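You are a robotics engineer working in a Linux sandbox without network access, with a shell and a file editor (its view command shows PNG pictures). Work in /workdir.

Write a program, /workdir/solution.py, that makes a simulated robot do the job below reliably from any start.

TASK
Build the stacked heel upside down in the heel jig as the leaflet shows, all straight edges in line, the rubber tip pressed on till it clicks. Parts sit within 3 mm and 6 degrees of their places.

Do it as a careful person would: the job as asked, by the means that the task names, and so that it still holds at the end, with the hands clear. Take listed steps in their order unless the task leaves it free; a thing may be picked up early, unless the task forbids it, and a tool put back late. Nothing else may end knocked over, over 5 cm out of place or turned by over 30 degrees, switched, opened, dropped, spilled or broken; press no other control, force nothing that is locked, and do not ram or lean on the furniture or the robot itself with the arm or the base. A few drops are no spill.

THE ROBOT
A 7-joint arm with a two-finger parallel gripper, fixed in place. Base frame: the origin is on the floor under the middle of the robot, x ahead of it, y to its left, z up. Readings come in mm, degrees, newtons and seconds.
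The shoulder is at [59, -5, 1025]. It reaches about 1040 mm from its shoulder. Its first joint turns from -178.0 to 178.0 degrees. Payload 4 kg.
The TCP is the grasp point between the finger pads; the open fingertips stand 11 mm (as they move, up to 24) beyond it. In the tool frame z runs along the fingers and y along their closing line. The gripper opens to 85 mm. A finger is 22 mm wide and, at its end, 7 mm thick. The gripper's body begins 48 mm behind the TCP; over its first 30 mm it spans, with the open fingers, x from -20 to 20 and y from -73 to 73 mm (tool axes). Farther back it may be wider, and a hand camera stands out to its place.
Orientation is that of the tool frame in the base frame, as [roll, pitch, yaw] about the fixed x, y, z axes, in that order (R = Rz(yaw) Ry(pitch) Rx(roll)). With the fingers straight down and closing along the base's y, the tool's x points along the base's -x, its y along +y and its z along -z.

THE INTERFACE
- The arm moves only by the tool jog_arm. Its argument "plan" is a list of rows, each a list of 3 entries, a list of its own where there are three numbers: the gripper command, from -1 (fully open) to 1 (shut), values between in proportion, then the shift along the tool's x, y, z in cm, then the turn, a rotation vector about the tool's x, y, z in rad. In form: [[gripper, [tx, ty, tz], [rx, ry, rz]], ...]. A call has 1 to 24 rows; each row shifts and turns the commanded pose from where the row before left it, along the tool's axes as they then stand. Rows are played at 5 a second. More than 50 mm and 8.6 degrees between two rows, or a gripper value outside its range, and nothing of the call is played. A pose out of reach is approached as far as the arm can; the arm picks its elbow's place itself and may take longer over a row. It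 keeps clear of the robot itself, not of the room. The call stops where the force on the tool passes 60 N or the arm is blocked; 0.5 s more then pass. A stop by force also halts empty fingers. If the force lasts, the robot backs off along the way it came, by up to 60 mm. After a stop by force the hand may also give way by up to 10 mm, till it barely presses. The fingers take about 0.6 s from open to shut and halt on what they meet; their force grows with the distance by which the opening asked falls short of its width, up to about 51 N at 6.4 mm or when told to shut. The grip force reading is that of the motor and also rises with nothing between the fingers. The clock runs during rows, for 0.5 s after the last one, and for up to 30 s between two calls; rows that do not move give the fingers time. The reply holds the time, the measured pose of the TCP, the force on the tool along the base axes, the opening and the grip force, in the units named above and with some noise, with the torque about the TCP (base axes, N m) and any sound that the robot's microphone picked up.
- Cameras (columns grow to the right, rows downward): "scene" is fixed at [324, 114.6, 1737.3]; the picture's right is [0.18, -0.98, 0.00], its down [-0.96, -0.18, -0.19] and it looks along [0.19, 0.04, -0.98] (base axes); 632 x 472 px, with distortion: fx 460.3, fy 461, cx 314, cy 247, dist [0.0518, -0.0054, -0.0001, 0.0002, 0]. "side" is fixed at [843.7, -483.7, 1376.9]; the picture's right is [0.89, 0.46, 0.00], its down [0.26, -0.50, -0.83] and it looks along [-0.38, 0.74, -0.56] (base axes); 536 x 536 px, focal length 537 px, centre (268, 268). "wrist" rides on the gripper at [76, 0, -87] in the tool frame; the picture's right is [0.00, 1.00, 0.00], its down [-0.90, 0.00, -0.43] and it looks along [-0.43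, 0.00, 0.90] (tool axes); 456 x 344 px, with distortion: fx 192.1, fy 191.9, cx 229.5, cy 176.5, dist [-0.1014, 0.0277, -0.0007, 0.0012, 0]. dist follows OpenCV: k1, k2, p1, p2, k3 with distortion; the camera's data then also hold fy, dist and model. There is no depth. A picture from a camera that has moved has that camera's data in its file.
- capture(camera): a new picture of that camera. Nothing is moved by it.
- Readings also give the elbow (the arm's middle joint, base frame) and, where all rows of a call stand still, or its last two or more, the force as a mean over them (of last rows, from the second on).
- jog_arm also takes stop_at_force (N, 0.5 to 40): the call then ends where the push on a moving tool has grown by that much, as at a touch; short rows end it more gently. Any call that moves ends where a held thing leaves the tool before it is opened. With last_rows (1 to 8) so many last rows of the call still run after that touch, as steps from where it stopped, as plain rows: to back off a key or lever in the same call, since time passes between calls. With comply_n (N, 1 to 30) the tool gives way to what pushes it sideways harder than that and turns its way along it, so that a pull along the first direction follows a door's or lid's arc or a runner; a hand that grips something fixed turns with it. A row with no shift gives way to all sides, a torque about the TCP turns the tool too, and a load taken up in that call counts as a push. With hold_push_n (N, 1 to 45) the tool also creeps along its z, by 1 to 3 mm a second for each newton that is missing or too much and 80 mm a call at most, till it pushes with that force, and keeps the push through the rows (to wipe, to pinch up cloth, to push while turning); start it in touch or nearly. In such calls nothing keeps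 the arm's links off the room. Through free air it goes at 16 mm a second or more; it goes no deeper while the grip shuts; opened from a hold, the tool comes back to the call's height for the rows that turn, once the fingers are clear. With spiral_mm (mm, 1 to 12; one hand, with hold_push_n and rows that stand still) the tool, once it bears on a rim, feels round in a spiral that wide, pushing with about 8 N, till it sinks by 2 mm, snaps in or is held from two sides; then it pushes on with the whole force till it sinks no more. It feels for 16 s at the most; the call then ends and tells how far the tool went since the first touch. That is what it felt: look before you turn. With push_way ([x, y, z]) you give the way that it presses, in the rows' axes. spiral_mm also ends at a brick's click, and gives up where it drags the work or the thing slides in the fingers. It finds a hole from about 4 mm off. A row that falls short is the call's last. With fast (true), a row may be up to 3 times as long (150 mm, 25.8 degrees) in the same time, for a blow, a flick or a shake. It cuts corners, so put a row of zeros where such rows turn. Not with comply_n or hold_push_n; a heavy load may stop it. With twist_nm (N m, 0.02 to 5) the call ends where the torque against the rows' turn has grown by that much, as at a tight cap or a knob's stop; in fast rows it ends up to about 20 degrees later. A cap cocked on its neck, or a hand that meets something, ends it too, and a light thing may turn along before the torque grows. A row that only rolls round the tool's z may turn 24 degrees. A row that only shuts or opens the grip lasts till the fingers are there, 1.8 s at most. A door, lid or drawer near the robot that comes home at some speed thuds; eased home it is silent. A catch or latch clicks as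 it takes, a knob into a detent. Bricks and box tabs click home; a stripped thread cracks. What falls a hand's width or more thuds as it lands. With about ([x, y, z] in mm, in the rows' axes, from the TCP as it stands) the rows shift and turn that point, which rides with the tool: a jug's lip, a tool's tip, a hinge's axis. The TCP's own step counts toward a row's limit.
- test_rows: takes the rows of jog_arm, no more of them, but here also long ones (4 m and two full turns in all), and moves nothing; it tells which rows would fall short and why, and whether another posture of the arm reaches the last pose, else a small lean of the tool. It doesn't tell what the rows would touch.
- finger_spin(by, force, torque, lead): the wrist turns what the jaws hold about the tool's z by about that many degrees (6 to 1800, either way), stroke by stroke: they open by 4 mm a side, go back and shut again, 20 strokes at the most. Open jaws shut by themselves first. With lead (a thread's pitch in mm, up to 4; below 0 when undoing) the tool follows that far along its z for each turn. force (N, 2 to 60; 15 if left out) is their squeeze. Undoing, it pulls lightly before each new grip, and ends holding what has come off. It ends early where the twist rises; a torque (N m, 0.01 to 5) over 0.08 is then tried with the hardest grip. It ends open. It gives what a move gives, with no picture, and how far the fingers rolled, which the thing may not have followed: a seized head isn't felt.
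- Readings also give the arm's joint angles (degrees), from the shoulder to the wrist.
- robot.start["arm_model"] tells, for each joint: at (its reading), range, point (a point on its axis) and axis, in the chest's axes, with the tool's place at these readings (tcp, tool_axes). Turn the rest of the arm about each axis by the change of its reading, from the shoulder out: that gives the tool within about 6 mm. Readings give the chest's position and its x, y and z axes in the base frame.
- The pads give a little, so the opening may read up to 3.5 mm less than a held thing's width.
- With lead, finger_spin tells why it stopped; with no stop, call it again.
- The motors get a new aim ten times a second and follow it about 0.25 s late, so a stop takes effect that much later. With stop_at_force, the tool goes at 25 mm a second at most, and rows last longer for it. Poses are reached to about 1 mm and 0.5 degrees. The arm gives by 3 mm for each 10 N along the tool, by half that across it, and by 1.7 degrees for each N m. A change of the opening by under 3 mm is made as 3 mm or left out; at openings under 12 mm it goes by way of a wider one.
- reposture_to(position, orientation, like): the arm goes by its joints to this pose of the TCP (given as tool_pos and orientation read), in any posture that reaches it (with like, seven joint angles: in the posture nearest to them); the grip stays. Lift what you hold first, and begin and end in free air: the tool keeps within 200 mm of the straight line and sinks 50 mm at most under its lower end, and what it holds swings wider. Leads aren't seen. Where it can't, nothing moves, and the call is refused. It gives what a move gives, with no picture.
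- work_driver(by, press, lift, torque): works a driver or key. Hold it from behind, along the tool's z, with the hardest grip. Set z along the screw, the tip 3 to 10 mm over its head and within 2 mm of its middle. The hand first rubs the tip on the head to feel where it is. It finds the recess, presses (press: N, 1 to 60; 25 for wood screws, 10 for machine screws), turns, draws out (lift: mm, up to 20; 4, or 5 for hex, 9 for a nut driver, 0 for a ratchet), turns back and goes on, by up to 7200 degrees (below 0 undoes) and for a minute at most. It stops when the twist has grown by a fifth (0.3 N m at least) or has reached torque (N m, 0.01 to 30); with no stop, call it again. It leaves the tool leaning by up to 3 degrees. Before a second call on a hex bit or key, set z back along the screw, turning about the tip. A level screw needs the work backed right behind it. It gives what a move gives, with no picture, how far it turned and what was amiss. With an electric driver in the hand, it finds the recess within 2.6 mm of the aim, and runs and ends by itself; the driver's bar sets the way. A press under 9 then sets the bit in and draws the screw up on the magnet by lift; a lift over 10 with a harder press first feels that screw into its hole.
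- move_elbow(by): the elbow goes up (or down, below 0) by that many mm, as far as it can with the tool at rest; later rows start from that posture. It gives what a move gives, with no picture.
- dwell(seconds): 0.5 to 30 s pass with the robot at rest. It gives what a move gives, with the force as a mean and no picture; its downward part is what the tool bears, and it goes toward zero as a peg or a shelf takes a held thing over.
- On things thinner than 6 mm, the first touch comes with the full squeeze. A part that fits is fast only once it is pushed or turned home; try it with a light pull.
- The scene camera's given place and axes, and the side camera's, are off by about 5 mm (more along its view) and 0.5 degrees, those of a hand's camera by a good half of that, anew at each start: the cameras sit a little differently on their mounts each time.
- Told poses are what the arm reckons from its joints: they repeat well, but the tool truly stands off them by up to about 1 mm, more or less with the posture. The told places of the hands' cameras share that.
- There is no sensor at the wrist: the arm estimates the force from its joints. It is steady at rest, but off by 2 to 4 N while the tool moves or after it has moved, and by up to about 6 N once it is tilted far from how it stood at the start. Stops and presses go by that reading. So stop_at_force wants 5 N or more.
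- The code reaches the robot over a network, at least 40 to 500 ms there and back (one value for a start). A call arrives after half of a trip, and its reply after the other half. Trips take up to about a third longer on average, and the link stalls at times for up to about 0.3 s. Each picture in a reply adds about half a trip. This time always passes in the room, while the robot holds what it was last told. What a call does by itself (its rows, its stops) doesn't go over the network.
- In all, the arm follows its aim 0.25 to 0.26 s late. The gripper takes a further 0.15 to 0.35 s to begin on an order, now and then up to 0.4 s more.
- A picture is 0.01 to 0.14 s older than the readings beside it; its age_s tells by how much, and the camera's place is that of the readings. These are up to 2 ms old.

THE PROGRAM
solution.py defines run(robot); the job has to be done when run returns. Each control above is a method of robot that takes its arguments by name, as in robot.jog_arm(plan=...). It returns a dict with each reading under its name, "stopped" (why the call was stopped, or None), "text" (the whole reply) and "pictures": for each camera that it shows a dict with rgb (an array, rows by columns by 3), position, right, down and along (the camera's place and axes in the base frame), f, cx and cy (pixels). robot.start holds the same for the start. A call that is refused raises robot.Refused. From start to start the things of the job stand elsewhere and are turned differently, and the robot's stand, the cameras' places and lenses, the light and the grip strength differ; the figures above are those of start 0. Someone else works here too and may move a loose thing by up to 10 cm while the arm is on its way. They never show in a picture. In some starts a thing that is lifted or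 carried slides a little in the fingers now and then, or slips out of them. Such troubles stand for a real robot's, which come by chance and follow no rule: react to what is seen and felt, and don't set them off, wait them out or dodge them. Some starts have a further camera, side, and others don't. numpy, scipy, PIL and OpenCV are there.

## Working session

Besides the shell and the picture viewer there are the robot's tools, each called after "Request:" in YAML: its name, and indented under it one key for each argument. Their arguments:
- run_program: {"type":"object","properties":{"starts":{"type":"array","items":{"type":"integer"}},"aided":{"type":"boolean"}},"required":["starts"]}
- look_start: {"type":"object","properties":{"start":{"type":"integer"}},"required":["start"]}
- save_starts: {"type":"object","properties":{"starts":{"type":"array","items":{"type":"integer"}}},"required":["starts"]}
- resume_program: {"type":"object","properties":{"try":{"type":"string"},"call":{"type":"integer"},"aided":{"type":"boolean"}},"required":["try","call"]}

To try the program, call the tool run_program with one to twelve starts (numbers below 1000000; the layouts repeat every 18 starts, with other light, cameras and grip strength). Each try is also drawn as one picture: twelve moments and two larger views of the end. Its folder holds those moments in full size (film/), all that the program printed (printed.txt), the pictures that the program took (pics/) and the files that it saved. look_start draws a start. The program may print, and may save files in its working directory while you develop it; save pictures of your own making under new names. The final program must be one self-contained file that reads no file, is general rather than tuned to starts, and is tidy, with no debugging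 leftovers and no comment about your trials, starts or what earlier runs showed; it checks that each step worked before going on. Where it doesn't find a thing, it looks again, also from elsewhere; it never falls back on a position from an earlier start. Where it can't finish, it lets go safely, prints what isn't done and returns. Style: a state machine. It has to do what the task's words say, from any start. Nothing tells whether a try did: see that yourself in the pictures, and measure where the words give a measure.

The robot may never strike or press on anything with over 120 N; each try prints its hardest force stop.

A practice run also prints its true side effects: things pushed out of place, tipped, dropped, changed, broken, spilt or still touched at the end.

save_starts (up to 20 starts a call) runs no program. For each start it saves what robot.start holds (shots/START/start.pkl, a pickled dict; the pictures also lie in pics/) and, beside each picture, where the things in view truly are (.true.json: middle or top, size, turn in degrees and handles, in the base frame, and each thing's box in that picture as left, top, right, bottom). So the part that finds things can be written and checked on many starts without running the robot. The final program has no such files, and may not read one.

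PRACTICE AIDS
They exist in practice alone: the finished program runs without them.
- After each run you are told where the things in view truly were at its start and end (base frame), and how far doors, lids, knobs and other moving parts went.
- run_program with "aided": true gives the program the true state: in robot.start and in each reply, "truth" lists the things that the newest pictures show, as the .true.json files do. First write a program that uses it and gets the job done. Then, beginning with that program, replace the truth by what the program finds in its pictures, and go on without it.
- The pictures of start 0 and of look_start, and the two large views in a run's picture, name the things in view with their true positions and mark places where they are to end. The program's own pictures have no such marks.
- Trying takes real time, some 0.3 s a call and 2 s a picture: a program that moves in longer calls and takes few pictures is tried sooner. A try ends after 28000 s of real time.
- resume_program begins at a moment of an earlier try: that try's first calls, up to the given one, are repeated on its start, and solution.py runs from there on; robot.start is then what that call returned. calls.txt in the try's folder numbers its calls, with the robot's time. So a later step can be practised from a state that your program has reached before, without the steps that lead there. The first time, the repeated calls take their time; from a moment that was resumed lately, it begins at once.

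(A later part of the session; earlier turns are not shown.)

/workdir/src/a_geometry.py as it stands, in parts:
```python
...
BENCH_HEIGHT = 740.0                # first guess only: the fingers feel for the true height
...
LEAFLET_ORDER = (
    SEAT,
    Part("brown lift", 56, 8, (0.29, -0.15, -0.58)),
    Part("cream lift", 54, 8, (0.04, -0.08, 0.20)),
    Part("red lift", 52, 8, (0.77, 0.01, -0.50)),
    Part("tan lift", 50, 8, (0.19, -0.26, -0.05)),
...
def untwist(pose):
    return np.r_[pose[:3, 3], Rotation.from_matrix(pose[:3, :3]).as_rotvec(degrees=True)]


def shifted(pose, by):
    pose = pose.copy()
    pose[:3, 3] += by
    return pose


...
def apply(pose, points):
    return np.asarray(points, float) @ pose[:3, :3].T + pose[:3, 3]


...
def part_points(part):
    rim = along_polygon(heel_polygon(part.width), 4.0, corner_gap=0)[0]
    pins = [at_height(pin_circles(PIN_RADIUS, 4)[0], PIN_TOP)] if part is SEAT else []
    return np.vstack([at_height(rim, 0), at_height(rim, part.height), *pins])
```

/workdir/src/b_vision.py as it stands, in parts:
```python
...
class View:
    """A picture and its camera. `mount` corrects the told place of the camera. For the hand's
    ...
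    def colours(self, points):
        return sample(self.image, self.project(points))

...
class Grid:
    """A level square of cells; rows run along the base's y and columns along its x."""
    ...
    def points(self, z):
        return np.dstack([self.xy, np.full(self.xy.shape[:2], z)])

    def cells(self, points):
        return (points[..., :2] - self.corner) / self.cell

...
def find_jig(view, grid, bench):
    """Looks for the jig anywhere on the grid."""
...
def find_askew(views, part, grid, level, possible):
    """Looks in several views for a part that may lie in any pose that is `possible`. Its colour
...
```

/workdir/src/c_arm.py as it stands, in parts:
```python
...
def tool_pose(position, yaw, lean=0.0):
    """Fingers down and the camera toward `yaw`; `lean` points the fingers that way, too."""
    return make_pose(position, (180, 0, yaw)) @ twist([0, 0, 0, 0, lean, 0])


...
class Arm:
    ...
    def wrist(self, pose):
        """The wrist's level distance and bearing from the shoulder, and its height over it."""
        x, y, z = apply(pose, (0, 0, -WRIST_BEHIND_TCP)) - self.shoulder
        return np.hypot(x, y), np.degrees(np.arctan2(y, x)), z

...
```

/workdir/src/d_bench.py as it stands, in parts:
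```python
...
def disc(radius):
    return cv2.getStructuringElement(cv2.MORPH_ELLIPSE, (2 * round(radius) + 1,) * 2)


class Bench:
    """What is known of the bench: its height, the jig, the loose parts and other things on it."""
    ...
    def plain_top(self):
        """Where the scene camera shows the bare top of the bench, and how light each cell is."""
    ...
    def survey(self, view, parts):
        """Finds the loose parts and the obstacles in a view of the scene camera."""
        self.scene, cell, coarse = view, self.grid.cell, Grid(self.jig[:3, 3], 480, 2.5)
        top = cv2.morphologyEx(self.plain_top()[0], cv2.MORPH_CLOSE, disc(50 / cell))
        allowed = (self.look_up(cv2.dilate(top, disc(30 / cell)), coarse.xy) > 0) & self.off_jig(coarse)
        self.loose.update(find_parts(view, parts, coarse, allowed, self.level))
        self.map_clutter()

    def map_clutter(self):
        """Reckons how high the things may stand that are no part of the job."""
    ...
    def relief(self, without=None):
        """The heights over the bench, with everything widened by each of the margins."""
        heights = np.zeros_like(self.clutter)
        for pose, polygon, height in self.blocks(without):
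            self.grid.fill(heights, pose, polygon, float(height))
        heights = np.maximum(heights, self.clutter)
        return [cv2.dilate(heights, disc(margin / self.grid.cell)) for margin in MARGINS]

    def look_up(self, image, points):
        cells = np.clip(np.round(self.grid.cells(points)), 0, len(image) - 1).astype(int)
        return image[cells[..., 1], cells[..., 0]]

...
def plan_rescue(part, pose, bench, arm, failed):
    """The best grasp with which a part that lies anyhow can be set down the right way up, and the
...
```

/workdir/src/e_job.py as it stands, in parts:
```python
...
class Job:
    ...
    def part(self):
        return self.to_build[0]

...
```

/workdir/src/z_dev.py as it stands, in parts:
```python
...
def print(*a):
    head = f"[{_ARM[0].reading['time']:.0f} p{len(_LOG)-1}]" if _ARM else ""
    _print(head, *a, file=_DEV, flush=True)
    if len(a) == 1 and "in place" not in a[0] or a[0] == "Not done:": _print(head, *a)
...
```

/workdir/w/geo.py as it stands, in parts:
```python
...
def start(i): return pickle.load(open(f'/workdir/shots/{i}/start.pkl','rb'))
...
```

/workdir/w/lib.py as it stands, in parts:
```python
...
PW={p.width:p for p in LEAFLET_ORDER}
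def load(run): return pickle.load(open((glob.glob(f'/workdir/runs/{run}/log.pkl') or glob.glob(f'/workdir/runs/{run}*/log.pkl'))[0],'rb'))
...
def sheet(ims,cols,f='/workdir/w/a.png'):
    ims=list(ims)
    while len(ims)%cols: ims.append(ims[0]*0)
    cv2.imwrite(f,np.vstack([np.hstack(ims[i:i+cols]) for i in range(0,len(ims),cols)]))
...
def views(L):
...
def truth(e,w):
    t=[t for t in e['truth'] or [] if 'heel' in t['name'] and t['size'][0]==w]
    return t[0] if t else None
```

```bash
cd /workdir && cat w/lib.py w/cases.py w/t8.py w/t9.py; ls runs/021_start1 runs/021_start10 runs/021_start16; tail -30 runs/021_start1/dev.txt
```

```text
import sys,glob,pickle,time
exec(''.join(open(f).read() for f in sorted(glob.glob('/workdir/src/[a-y]_*.py'))))
np.set_printoptions(suppress=True,precision=2,linewidth=150)
cv2.setNumThreads(1)
PW={p.width:p for p in LEAFLET_ORDER}
def load(run): return pickle.load(open((glob.glob(f'/workdir/runs/{run}/log.pkl') or glob.glob(f'/workdir/runs/{run}*/log.pkl'))[0],'rb'))
def view(e):
    s=e['state']
    if e['camera']!='wrist': return View(e['pic'])
    return View(e['pic'],e['mount'],make_pose(s['tool_pos'],s['orientation']),s['opening'])
def draw(v,items=(),zoom=3,box=None,text=''):
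    im=cv2.resize(np.clip(v.image,0,255).astype(np.uint8)[...,::-1],None,fx=zoom,fy=zoom,interpolation=cv2.INTER_CUBIC)
    for shape,pose in items:
        pts,edges,n,w,found=match_edges(v,shape,pose,1.5)
        if not len(pts): continue
        px=v.project(apply(pose,pts)); ok=found&(abs(((px-edges)*n).sum(1))<.8)
        for q,o in zip((px+.5)*zoom-.5,ok): cv2.circle(im,tuple(np.round(q).astype(int)),1,(0,255,0) if o else (0,0,255),-1)
    if box: im=im[box[1]*zoom:box[3]*zoom,box[0]*zoom:box[2]*zoom].copy()
    cv2.putText(im,text,(5,18),0,.55,(0,255,255),1); return im
def sheet(ims,cols,f='/workdir/w/a.png'):
    ims=list(ims)
    while len(ims)%cols: ims.append(ims[0]*0)
    cv2.imwrite(f,np.vstack([np.hstack(ims[i:i+cols]) for i in range(0,len(ims),cols)]))
def tr(e,w): return [(t['centre'],t['yaw'],t['tilt']) for t in e['truth'] or [] if 'heel' in t['name'] and t['size'][0]==w]
def views(L):
    W=[e for e in L if e['camera']=='wrist']
    ps=[inv(make_pose(e['state']['tool_pos'],e['state']['orientation']))@View(e['pic']).told for e in W]
    cam=ps[0]@twist(np.mean([untwist(inv(ps[0])@p) for p in ps],0))
    def f(i):
        v=view(L[i])
        if L[i]['camera']=='wrist': v.tool=v.told@inv(cam)
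        return v
    return f
def truth(e,w):
    t=[t for t in e['truth'] or [] if 'heel' in t['name'] and t['size'][0]==w]
    return t[0] if t else None
exec(open('/workdir/w/lib.py').read())
def cases(runs):
    out=[]
    for run in runs:
        L=load(run); V=views(L); dev=open(f'/workdir/runs/{run}/dev.txt').read().split('\n'); seen=[]
        for l in dev:
            if ' search ' in l:
                i=int(l.split(' p')[1].split(']')[0]); e=L[i]; part=TIP if run[:3] in ('019','020') else LEAFLET_ORDER[e['built']]
                t=next((truth(L[k],part.width) for k in (i,i-1,i-2) if truth(L[k],part.width)),None)
                place=np.array(l.split('search [')[1].split(']')[0].split(),float)
                key=(part.width,tuple(place.round()))
                if key in seen or any(L[k]['tag']!='look_around' for k in (i-2,i-1,i)): continue
                seen.append(key)
                taken=[apply(q,PW[w].core) for w,q in e['loose'].items() if w!=part.width]+[apply(raised(e['pins'],stack_height(c)),LEAFLET_ORDER[c].core) for c in range(e['built'])]
                out.append(dict(name=f'{run} p{i}',part=part,views=[V(k) for k in (i-2,i-1,i)],place=place,level=e['level'],taken=taken,truth=t,e=e))
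    return out
def bbox_centre(part,pose): return apply(pose,part.middle+[0,0,29 if part is SEAT else part.height/2])
exec(open('w/lib.py').read())
for run in sys.argv[1:]:
    L=load(run); dev=open(glob.glob(f'runs/{run}/dev.txt')[0]).read().split('\n'); print(run)
    last=None
    for l in dev:
        if any(k in l for k in ('DROP','rescue','short')): print('  ',l[:150].replace("Grasp(part=Part(name=","").split(', width')[0], l.split('), turn')[-1] if 'rescue' in l else '')
        if ' search ' in l:
            i=int(l.split(' p')[1].split(']')[0]); e=L[i]; t=truth(e,LEAFLET_ORDER[e['built']].width)
            key=t and (t['centre'],t['yaw'],t['tilt'])
            if key!=last and t: print('  ',l[:120],'| true',key, t.get('foot_top_z'))
            last=key or last
exec(open('w/lib.py').read())
ims=[]
for spec in sys.argv[1:]:
    run,idx=spec.split(':'); L=load(run); V=views(L)
    for i in map(int,idx.split(',')):
        v=V(i); e=L[i]; t=truth(e,LEAFLET_ORDER[e['built']].width); c=np.clip(v.project(np.array(t['centre'])).astype(int),[75,55],[380,289]) if t else (228,172)
        ims.append(draw(v,[],3,(c[0]-75,c[1]-55,c[0]+75,c[1]+55),f"{run} {i} {e['tag']}"))
sheet(ims,3)
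runs/021_start1:
calls.txt
dev.txt
film
film.png
job1.pkl
job2.pkl
job3.pkl
log.pkl
pics
printed.txt
solution.py

runs/021_start10:
calls.txt
dev.txt
film
film.png
job1.pkl
job2.pkl
job3.pkl
log.pkl
pics
printed.txt
solution.py

runs/021_start16:
calls.txt
dev.txt
film
film.png
job1.pkl
job2.pkl
job3.pkl
log.pkl
pics
printed.txt
solution.py
[1295 p253] search [537.46 211.68 739.36] 0.52 [620.92 286.88 811.03  -4.87  -5.54  29.36]
[1306 p256] search [692.79 367.48 739.36] 0.0 None
[1318 p259] search [395.83 352.89 739.36] 0.0 None
[1329 p262] search [551.15 508.69 739.36] 0.0 None
[1340 p265] search [679.09  70.47 739.36] 0.0 None
[1349 p268] search [834.42 226.27 739.36] 0.0 None
[1349 p268] SEARCH: the red lift is not in sight.
[1372 p272] search [616.42 287.63 822.35] 0.0 None
[1383 p275] search [537.46 211.68 739.36] 0.0 None
[1392 p278] search [692.79 367.48 739.36] 0.0 None
[1402 p281] search [395.83 352.89 739.36] 0.0 None
[1413 p284] search [551.15 508.69 739.36] 0.0 None
[1424 p287] search [679.09  70.47 739.36] 0.0 None
[1434 p290] search [834.42 226.27 739.36] 0.0 None
[1434 p290] SEARCH: the red lift is not in sight.
[1457 p294] search [616.42 287.63 822.35] 0.0 None
[1467 p297] search [537.46 211.68 739.36] 0.0 None
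[1477 p300] search [692.79 367.48 739.36] 0.5 [610.21 275.62 792.88  -6.34  14.49 -58.93]
[1489 p303] search [395.83 352.89 739.36] 0.0 None
[1498 p306] search [551.15 508.69 739.36] 0.0 None
[1512 p309] search [679.09  70.47 739.36] 0.0 None
[1521 p312] search [834.42 226.27 739.36] 0.0 None
[1521 p312] SEARCH: the red lift is not in sight.
[1530 p312] refused 58.0356264102665 0 [67.9, 22.3, -55.9, 93.7, 19.3, 74.2, 38.8]
[1530 p312] refused 58.0356264102665 60 [67.9, 22.3, -55.9, 93.7, 19.3, 74.2, 38.8]
[1530 p312] refused 0 0 [67.9, 22.3, -55.9, 93.7, 19.3, 74.2, 38.8]
[1530 p312] refused 0 60 [67.9, 22.3, -55.9, 93.7, 19.3, 74.2, 38.8]
[1530 p312]    ! {'out of reach, approached as far as the arm can': 'row 1'} [-60.9, 379.8, 1023.7] 85.1 [70.5, 20.8, -51.2, 93.6, 16.9, 73.6, 41.2]
[1532 p312] repostured [70.5, 20.8, -51.2, 93.6, 16.9, 73.6, 41.2] [-60.9, 379.8, 1023.7]
[1532 p312] Not done: red lift, tan lift, blue lift, rubber tip
```

```bash
cd /workdir && cat >> w/lib.py <<'EOF'
class FakeRobot:
    def __init__(s): s.start=pickle.load(open('/workdir/shots/0/start.pkl','rb'))
def bench_at(L,i,start=None):
    e=L[i]; b=Bench(e['level'],e['jig']); k=max(j for j in range(i+1) if L[j]['camera']=='scene')
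    j0=find_jig(View(L[0]['pic']),Grid(View(L[0]['pic']).eye,850,3),BENCH_HEIGHT)
    v=View(L[k]['pic']); v.pose=shifted(v.told,e['jig'][:3,3]-j0[:3,3]); b.scene=v
    b.built=list(LEAFLET_ORDER[:e['built']]); b.loose={PW[w]:q for w,q in L[min(i+1,len(L)-1)]['loose'].items()}
    r=FakeRobot()
    if start is not None: r.start=pickle.load(open(f'/workdir/shots/{start}/start.pkl','rb'))
    return b,Arm(r)
EOF
cat > w/t14.py <<'EOF'
exec(open('w/lib.py').read())
L=load('021_start1'); V=views(L); b,arm=bench_at(L,74,1); b.map_clutter(); part=LEAFLET_ORDER[3]
print(truth(L[74],52), b.loose.keys())
place=np.array([616.42,287.63,822])
for poss in (b.could_lie, lambda p,q: True):
    f=find_askew([V(k) for k in (72,73,74)],part,Grid(place,120,2),b.level,poss); print(f.support, f.pose is not None and untwist(f.pose))
EOF
python w/t14.py; grep -n "p7[0-9]\]" runs/021_start1/dev.txt | head -20; python w/t9.py 021_start1:72,73,74 021_start10:33,34,35 021_start16:97,98,99
```

```text
{'name': 'heel lift', 'centre': [619.0, 290.0, 814.0], 'size': [52.0, 54.0, 8.0], 'yaw': -54.0, 'tilt': 0, 'foot_top_z': [810.0, 818.0]} dict_keys([Part(name='tan lift', width=50, height=8, colour=(0.19, -0.26, -0.05)), Part(name='blue lift', width=48, height=8, colour=(-0.18, 0.35, -0.45)), Part(name='rubber tip', width=46, height=10, colour=(0.04, -0.01, -1.05))])
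0.0 False
0.9153952843273234 [616.47 287.94 810.85   1.04  -0.32 -53.57]
103:[571 p70] shut 51.9 52.0 [-0.38 -0.07  0.    0.    0.    0.01] 0.91
104:[578 p70] DROP red lift 3 321
105:[580 p70] PLACE: dropped red lift on purpose.
106:[607 p74] search [616.42 287.63 822.35] 0.0 None
107:[618 p77] search [537.46 211.68 739.36] 0.0 None
```

View /workdir/w/a.png

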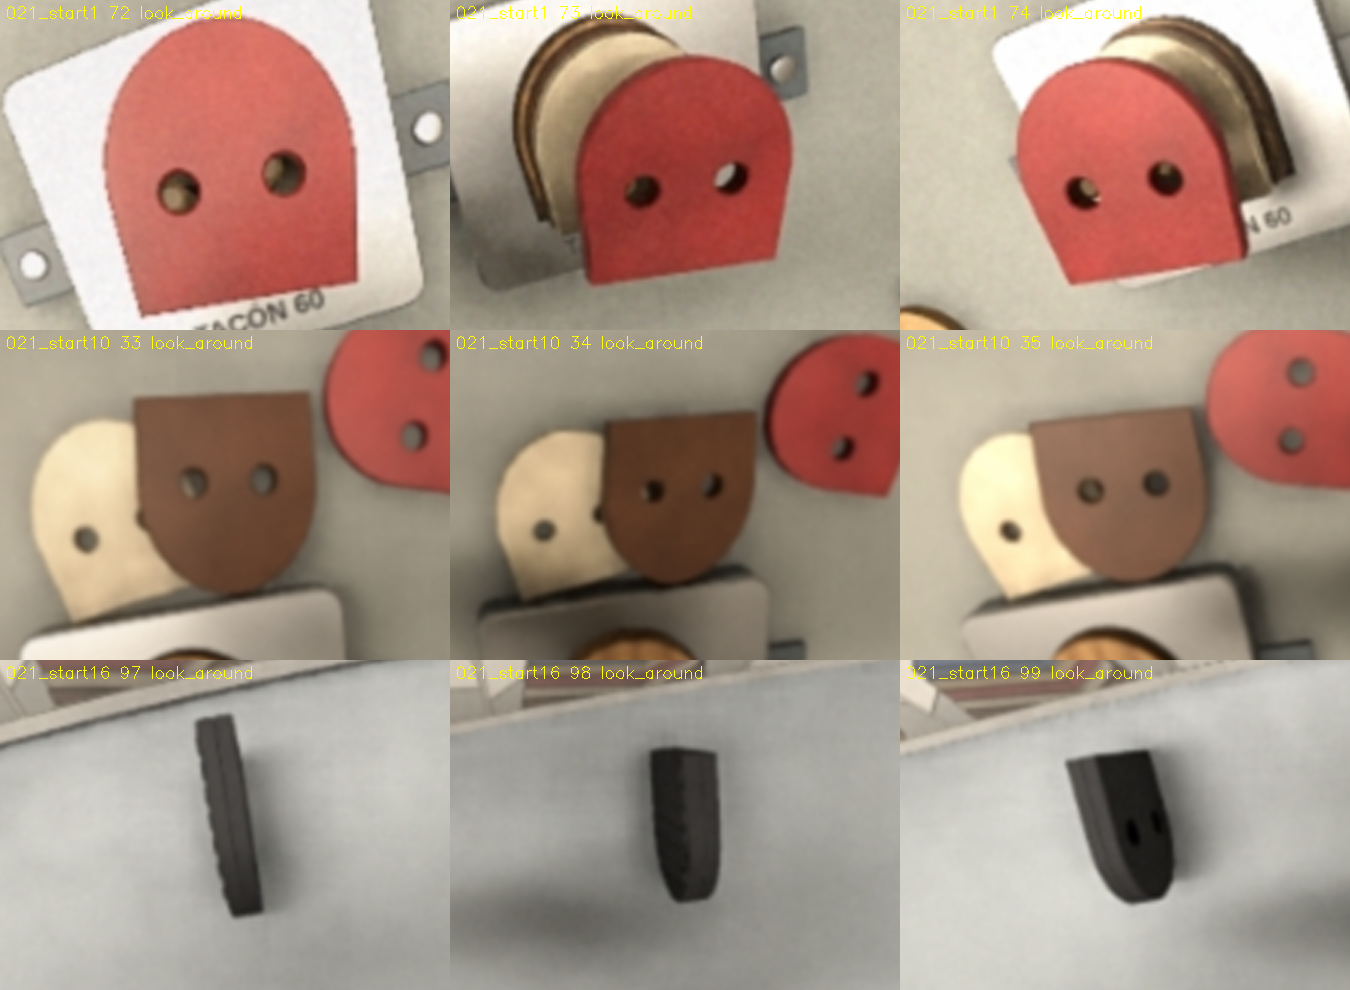

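```bash
cd /workdir && cat > w/t14.py <<'EOF'
exec(open('w/lib.py').read())
ims=[]
for run,i,st in (('021_start10',35,10),('021_start16',99,16)):
    L=load(run); V=views(L); b,arm=bench_at(L,i,st); part=LEAFLET_ORDER[L[i]['built']]
    pose=b.loose[part]; b.map_clutter()
    print(truth(L[i],part.width), untwist(pose), arm.wrist(tool_pose(pose[:3,3],0)), plan_rescue(part,pose,b,arm,[])[0])
    h=b.relief(part)[2]; c=b.grid.cells(pose[:3,3]).astype(int)
    im=cv2.applyColorMap(np.uint8(np.clip(h*3,0,255)),cv2.COLORMAP_JET)
    sc=np.uint8(np.clip(b.scene.colours(b.grid.points(b.level)),0,255))[...,::-1].copy()
    for m in (im,sc):
        for p in b.grid.cells(apply(pose,part_points(part))).astype(int): m[p[1],p[0]]=(255,255,255)
        ims.append(cv2.resize(np.pad(m,((200,200),(200,200),(0,0)))[c[1]+80:c[1]+320,c[0]+80:c[0]+320],None,fx=2,fy=2,interpolation=0))
sheet(ims,2)
EOF
python w/t14.py
```

```text
{'name': 'heel lift', 'centre': [618.0, 402.0, 750.0], 'size': [56.0, 58.0, 8.0], 'yaw': -51.0, 'tilt': 168, 'foot_top_z': [740.0, 761.0]} [621.01 405.49 746.42  13.03  -5.36 129.  ] (np.float64(692.3548072390641), np.float64(35.86079485695236), np.float64(31.115986745061946)) None
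{'name': 'rubber heel tip', 'centre': [593.0, 371.0, 763.0], 'size': [46.0, 48.0, 10.0], 'yaw': -136.0, 'tilt': 90, 'foot_top_z': [739.0, 787.0]} [590.2  372.99 762.75  99.88 -40.18  97.71] (np.float64(648.1147086335984), np.float64(35.12404885481856), np.float64(47.547810790870926)) None
```

View /workdir/w/a.png

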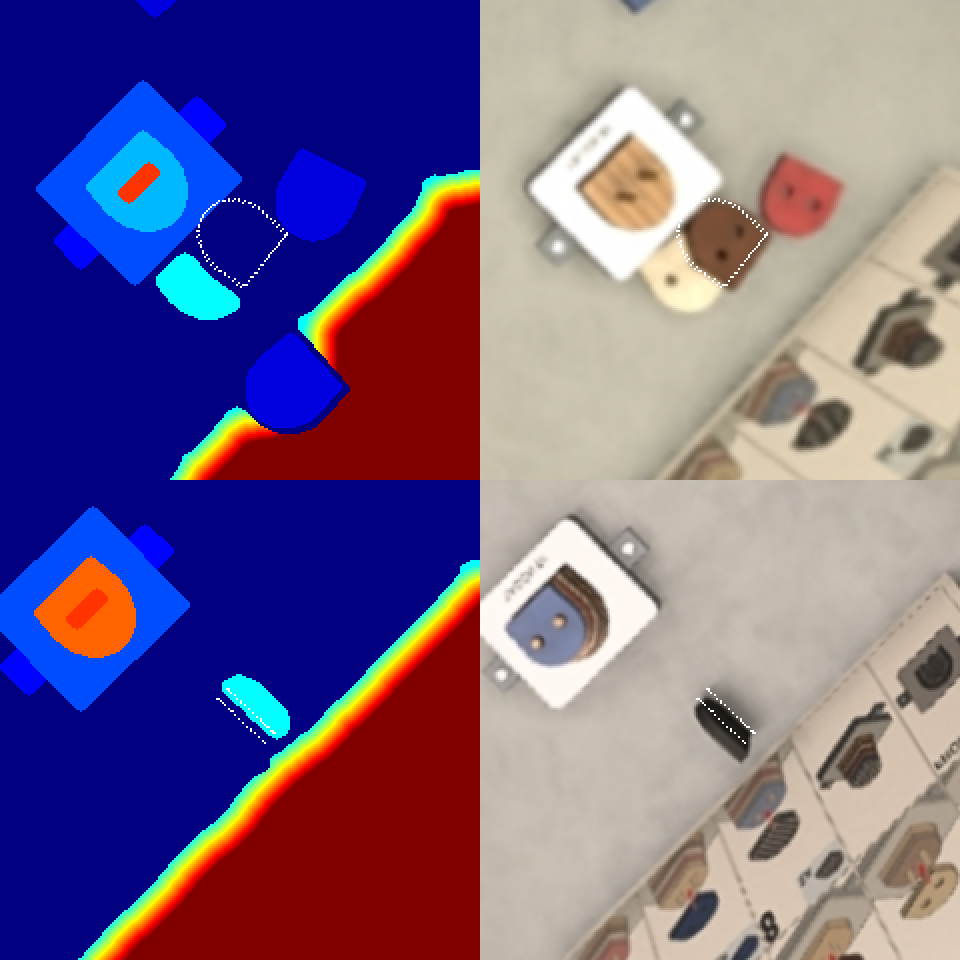

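```bash
cd /workdir && ls w/*.py; cat w/drop.py; cat w/t13.py | head -30; grep -n -B6 -A3 "VERIFY" runs/021_start17/dev.txt; grep -n -B4 -A1 "PICK:" runs/021_start13/dev.txt; cat shots/0/pics/*scene*.true.json | head -c 900
```

```text
w/a.py
w/ba.py
w/cases.py
w/drop.py
w/ed.py
w/exlib.py
w/exp1.py
w/flip.py
w/geo.py
w/lib.py
w/m.py
w/m2.py
w/sol_013.py
w/t1.py
w/t10.py
w/t11.py
w/t12.py
w/t13.py
w/t14.py
w/t15.py
w/t2.py
w/t3.py
w/t4.py
w/t5.py
w/t6.py
w/t7.py
w/t8.py
w/t9.py
w/x.py

# dev only: lets each part fall once near the jig, to practise the recovery
MOST_TROUBLES = 16
_LIMIT[0] = 2600
_place, _DROPPED = Job.place, set()
def _drop_place(self):
    part, arm = self.part, self.arm
    if part in _DROPPED: return _place(self)
    _DROPPED.add(part)
    rng = np.random.default_rng(int(abs(sum(arm.robot.start["joint angles"])) * 10) + int(part.width) + int(arm.robot.start["pictures"]["scene"]["rgb"].sum() % 1000))
    self.bench.loose.pop(part, None)
    r, a = rng.choice([3, 8, 15, 25, 40, 55, 65]), rng.uniform(0, 360)
    target = shifted(self.over_jig(), r * heading(a) + [0, 0, rng.uniform(-4, 4)])
    target = target @ twist([0, 0, 0, 0, rng.uniform(-10, 10), rng.uniform(-8, 8)])
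    if not arm.reaches(target): target = self.over_jig()
    self.travel(target)
    print("DROP", part.name, r, round(a))
    arm.open_to(self.grasp.opening); arm.rest()
    raise Trouble(f"dropped {part.name} on purpose")
Job.place = _drop_place
exec(open('w/lib.py').read())
full=hand_points
def short(o): p=full(o); return p[p[:,2]>-240]
for s in range(18):
    st=pickle.load(open(f'shots/{s}/start.pkl','rb'))
    class R: start=st
    arm=Arm(R); v=View(st['pictures']['scene']); jig=find_jig(v,Grid(v.eye,850,3),740)
    b=Bench(740,jig); b.survey(v,LEAFLET_ORDER); out=[]
    for part in LEAFLET_ORDER:
        if part not in b.loose: out.append('unseen'); b.built.append(part); continue
        r=[]
        for hand_points in (full,short):
            g,d=plan_grasp(part,b.loose[part],b,arm); r.append(g and (g.turn,g.lean,g.play,d))
        out.append(f"{r[0] and r[0][:3]}{'' if r[0] and r[0][3] else '*'}"+('' if r[0]==r[1] else f' WAS {r[1]}'))
        if part is TIP:
            g,tool=plan_rescue(part,turned_over(part,b.loose[part]),b,arm,[])
            if g is None: out.append('noflip')
            else:
                held=inv(tool)@turned_over(part,b.loose[part]); sd=setting_down(part,held); t=time.time(); spot=free_spot(part,tool,sd,b,arm)
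                out.append(f"flip {g.turn} {g.lean} roll {arm.roll(tool):.0f} drop {apply(sd@held,part_points(part))[:,2].min():.0f} spot {None if spot is None else round(arm.roll(spot@sd))} {time.time()-t:.1f}s")
        del b.loose[part]; b.built.append(part)
    print(s,' '.join(out).replace(', ',','),flush=True)
152-[909 p99] pre [ 0.45  0.25 -0.75 -0.1   0.    0.47]
153-[915 p100] shut 43.7 46.0 [ 0.12 -0.67  0.    0.    0.    3.91] 0.61
154-[922 p100] DROP rubber tip 3 237
155-[925 p100] PLACE: dropped rubber tip on purpose.
156-[951 p104] search [544.48 359.66 827.61] 0.83 [544.58 360.67 806.11   0.43   1.72 -45.19]
157-[956 p105] top [-0.09  0.28  0.85] 0.48 [ 0.05 -0.02 -1.23] 0.7 rubber tip
158:[956 p105] VERIFY: the rubber tip is not on the stack.
159-[981 p109] search [544.48 359.66 827.61] 0.83 [544.62 360.82 806.    -0.77  -0.   -45.03]
160-[986 p110] top [-0.21  1.4   0.1 ] 0.6 [ 0.05 -0.02 -1.22] 0.7 rubber tip
161-[997 p110] press 15 65.26 [-3.4, -0.2, 14.7] False
66-[358 p39] PLACE: dropped cream lift on purpose.
67-[384 p43] search [754.95 242.57 739.84] 0.94 [ 756.03  242.05  739.31    0.28   -1.39 -162.09]
68-[392 p44] grasp 180 8 12 False
69-[398 p44] ground False -0.04
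70:[402 p45] PICK: the cream lift is no longer between the fingers.
71-[426 p49] search [811.74 235.61 739.84] 0.88 [ 813.01  235.08  738.92    1.48   -2.86 -160.19]
--
189-[1029 p120] set [538.3, 352.1, 764.3] [25.7, 48.9, -6.1, 115.4, 21.6, -23.7, -2.2] stopped in row 10: the force on the tool changed by as much as was asked; the commanded pose now lies on the row's line, as far along as the tool got
190-[1039 p121] holes 1.0 25
191-[1040 p121] grasp 90 0 12 True
192-[1045 p121] ground True 3.27
193:[1047 p121] PICK: the fingers did not come down beside the rubber tip.
194-[1058 p121] repostured [-61.6, 14.2, -5.9, 94.2, 1.4, 71.7, 72.2] [279.1, -334.5, 1024.6]
{"time_s": 0.0, "things": [{"name": "heel seat", "centre": [362.0, 278.0, 769.0], "size": [58.0, 60.0, 58.0], "yaw": -5.0, "tilt": 0, "foot_top_z": [740.0, 798.0], "box": [225, 297, 256, 326]}, {"name": "heel lift", "centre": [770.0, 224.0, 744.0], "size": [56.0, 58.0, 8.0], "yaw": 130.0, "tilt": 0, "foot_top_z": [740.0, 748.0], "box": [283, 122, 312, 150]}, {"name": "heel lift", "centre": [448.0, 183.0, 744.0], "size": [54.0, 56.0, 8.0], "yaw": 66.0, "tilt": 0, "foot_top_z": [740.0, 748.0], "box": [279, 261, 308, 292]}, {"name": "heel lift", "centre": [539.0, 138.0, 744.0], "size": [52.0, 54.0, 8.0], "yaw": 128.0, "tilt": 0, "foot_top_z": [740.0, 748.0], "box": [303, 226, 330, 254]}, {"name": "heel lift", "centre": [581.0, 49.0, 744.0], "size": [50.0, 52.0, 8.0], "yaw": 113.0, "tilt": 0, "foot_top_z": [740.0, 748.0], "box": [349, 216, 373, 242]}, {"name": "heel lift", "centre": [665.0, 
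```

```bash
cd /workdir && cp -r src w/src_bak2 && cat > w/t16.py <<'EOF'
exec(open('w/lib.py').read())
import json
# how deep inside the closed plain top do the true parts lie?
for s in range(58):
    try: st=pickle.load(open(f'shots/{s}/start.pkl','rb'))
    except Exception: continue
    v=View(st['pictures']['scene']); jig=find_jig(v,Grid(v.eye,850,3),740)
    if jig is None: print(s,'nojig'); continue
    b=Bench(740,jig); b.survey(v,LEAFLET_ORDER)
    top=cv2.morphologyEx(b.plain_top()[0], cv2.MORPH_CLOSE, disc(50/1.5))
    d=(ndimage.distance_transform_edt(top)-ndimage.distance_transform_edt(1-top))*1.5
    ds=[round(float(b.look_up(d,apply(q,p.middle)))) for p,q in b.loose.items()]
    print(s,len(ds),sorted(ds)[:3],end=' | ',flush=True)
EOF
python w/t16.py; grep -h " top " runs/0[12]*/dev.txt | grep "rubber tip" | awk '{for(i=1;i<=NF;i++) if($i ~ /\]$/ && i>3){print $(i+1); break}}' | sort -n | head -20 | tr '\n' ' '
```

```text
0 7 [42, 53, 54] | 1 7 [39, 52, 53] | 2 6 [49, 58, 62] | 3 7 [41, 54, 57] | 4 7 [38, 52, 62] | 5 7 [42, 69, 72] | 6 7 [41, 43, 60] | 7 7 [34, 42, 47] | 8 7 [-29, 17, 38] | 9 7 [-3, 47, 61] | 10 7 [12, 59, 63] | 11 7 [68, 68, 70] | 12 7 [11, 59, 71] | 13 7 [51, 57, 60] | 14 7 [34, 42, 53] | 15 7 [45, 49, 49] | 16 7 [46, 66, 69] | 17 7 [46, 49, 55] | 18 6 [6, 42, 56] | 19 7 [42, 52, 53] | 20 7 [50, 59, 60] | 21 7 [40, 55, 59] | 22 7 [36, 65, 66] | 23 7 [41, 59, 63] | 24 7 [45, 45, 57] | 25 7 [36, 47, 59] | 26 7 [17, 38, 61] | 27 7 [-2, 67, 68] | 28 7 [6, 56, 59] | 29 7 [-36, 67, 67] | 30 7 [14, 72, 79] | 31 7 [55, 55, 62] | 32 6 [42, 76, 94] | 33 5 [48, 52, 60] | 34 7 [32, 49, 51] | 35 7 [47, 52, 57] | 36 7 [40, 53, 53] | 37 7 [42, 52, 52] | 38 7 [50, 59, 61] | 39 7 [40, 56, 58] | 40 7 [33, 60, 60] | 41 7 [26, 40, 66] | 42 7 [43, 43, 60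] | 43 7 [40, 44, 61] | 44 7 [19, 45, 59] | 45 7 [-9, -2, 45] | 46 7 [8, 58, 59] | 47 7 [69, 70, 74] | 48 7 [17, 55, 68] | 49 7 [56, 58, 63] | 50 7 [31, 41, 53] | 51 7 [44, 49, 50] | 52 7 [48, 72, 78] | 53 7 [48, 53, 57] | 54 7 [40, 54, 56] | 55 7 [44, 51, 54] | 56 7 [26, 59, 60] | 57 7 [41, 55, 58] | 0.46 0.46 0.48 0.48 0.52 0.53 0.54 0.54 0.54 0.54 0.54 0.6 0.64 0.73 0.75 0.76 0.76 0.77 0.77 0.78 
```

```bash
cd /workdir && cat > w/t16.py <<'EOF'
exec(open('w/lib.py').read())
import json
ims=[]
for s in (8,29,45,9,27,18,28,46):
    st=pickle.load(open(f'shots/{s}/start.pkl','rb')); T=json.load(open(glob.glob(f'shots/{s}/pics/*scene*.true.json')[0]))['things']
    v=View(st['pictures']['scene']); jig=find_jig(v,Grid(v.eye,850,3),740)
    b=Bench(740,jig); b.survey(v,LEAFLET_ORDER); plain=b.plain_top()[0]
    top=cv2.morphologyEx(plain, cv2.MORPH_CLOSE, disc(50/1.5))
    d=(ndimage.distance_transform_edt(top)-ndimage.distance_transform_edt(1-top))*1.5
    p=min(b.loose,key=lambda p:b.look_up(d,apply(b.loose[p],p.middle))); q=apply(b.loose[p],p.middle)
    t=[t['centre'] for t in T if 'heel' in t['name'] and t['size'][0]==p.width]
    print(s,p.name,b.look_up(d,q).round(),q,t)
    sc=np.uint8(np.clip(v.colours(b.grid.points(740)),0,255))[...,::-1].copy(); c=b.grid.cells(q).astype(int)
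    sc[cv2.morphologyEx(plain,cv2.MORPH_GRADIENT,disc(1))>0]=(0,255,0)
    ims.append(cv2.resize(np.pad(sc,((200,200),(200,200),(0,0)))[c[1]+120:c[1]+280,c[0]+120:c[0]+280],None,fx=2,fy=2,interpolation=0))
sheet(ims,4)
EOF
python w/t16.py
```

```text
8 rubber tip -29.0 [568.96 -44.81 740.  ] [[676.0, 35.0, 745.0]]
29 cream lift -36.0 [627.65 654.47 740.  ] [[357.0, 240.0, 744.0]]
45 blue lift -9.0 [684.73 146.24 740.  ] [[681.0, 148.0, 744.0]]
9 red lift -3.0 [291.56 134.9  740.  ] [[293.0, 131.0, 744.0]]
27 red lift -2.0 [304.26 133.02 740.  ] [[293.0, 131.0, 744.0]]
18 cream lift 6.0 [456.31 187.82 740.  ] [[448.0, 183.0, 744.0]]
28 cream lift 6.0 [596.08 431.76 740.  ] [[592.0, 428.0, 744.0]]
46 cream lift 8.0 [597.6  424.84 740.  ] [[592.0, 428.0, 744.0]]
```

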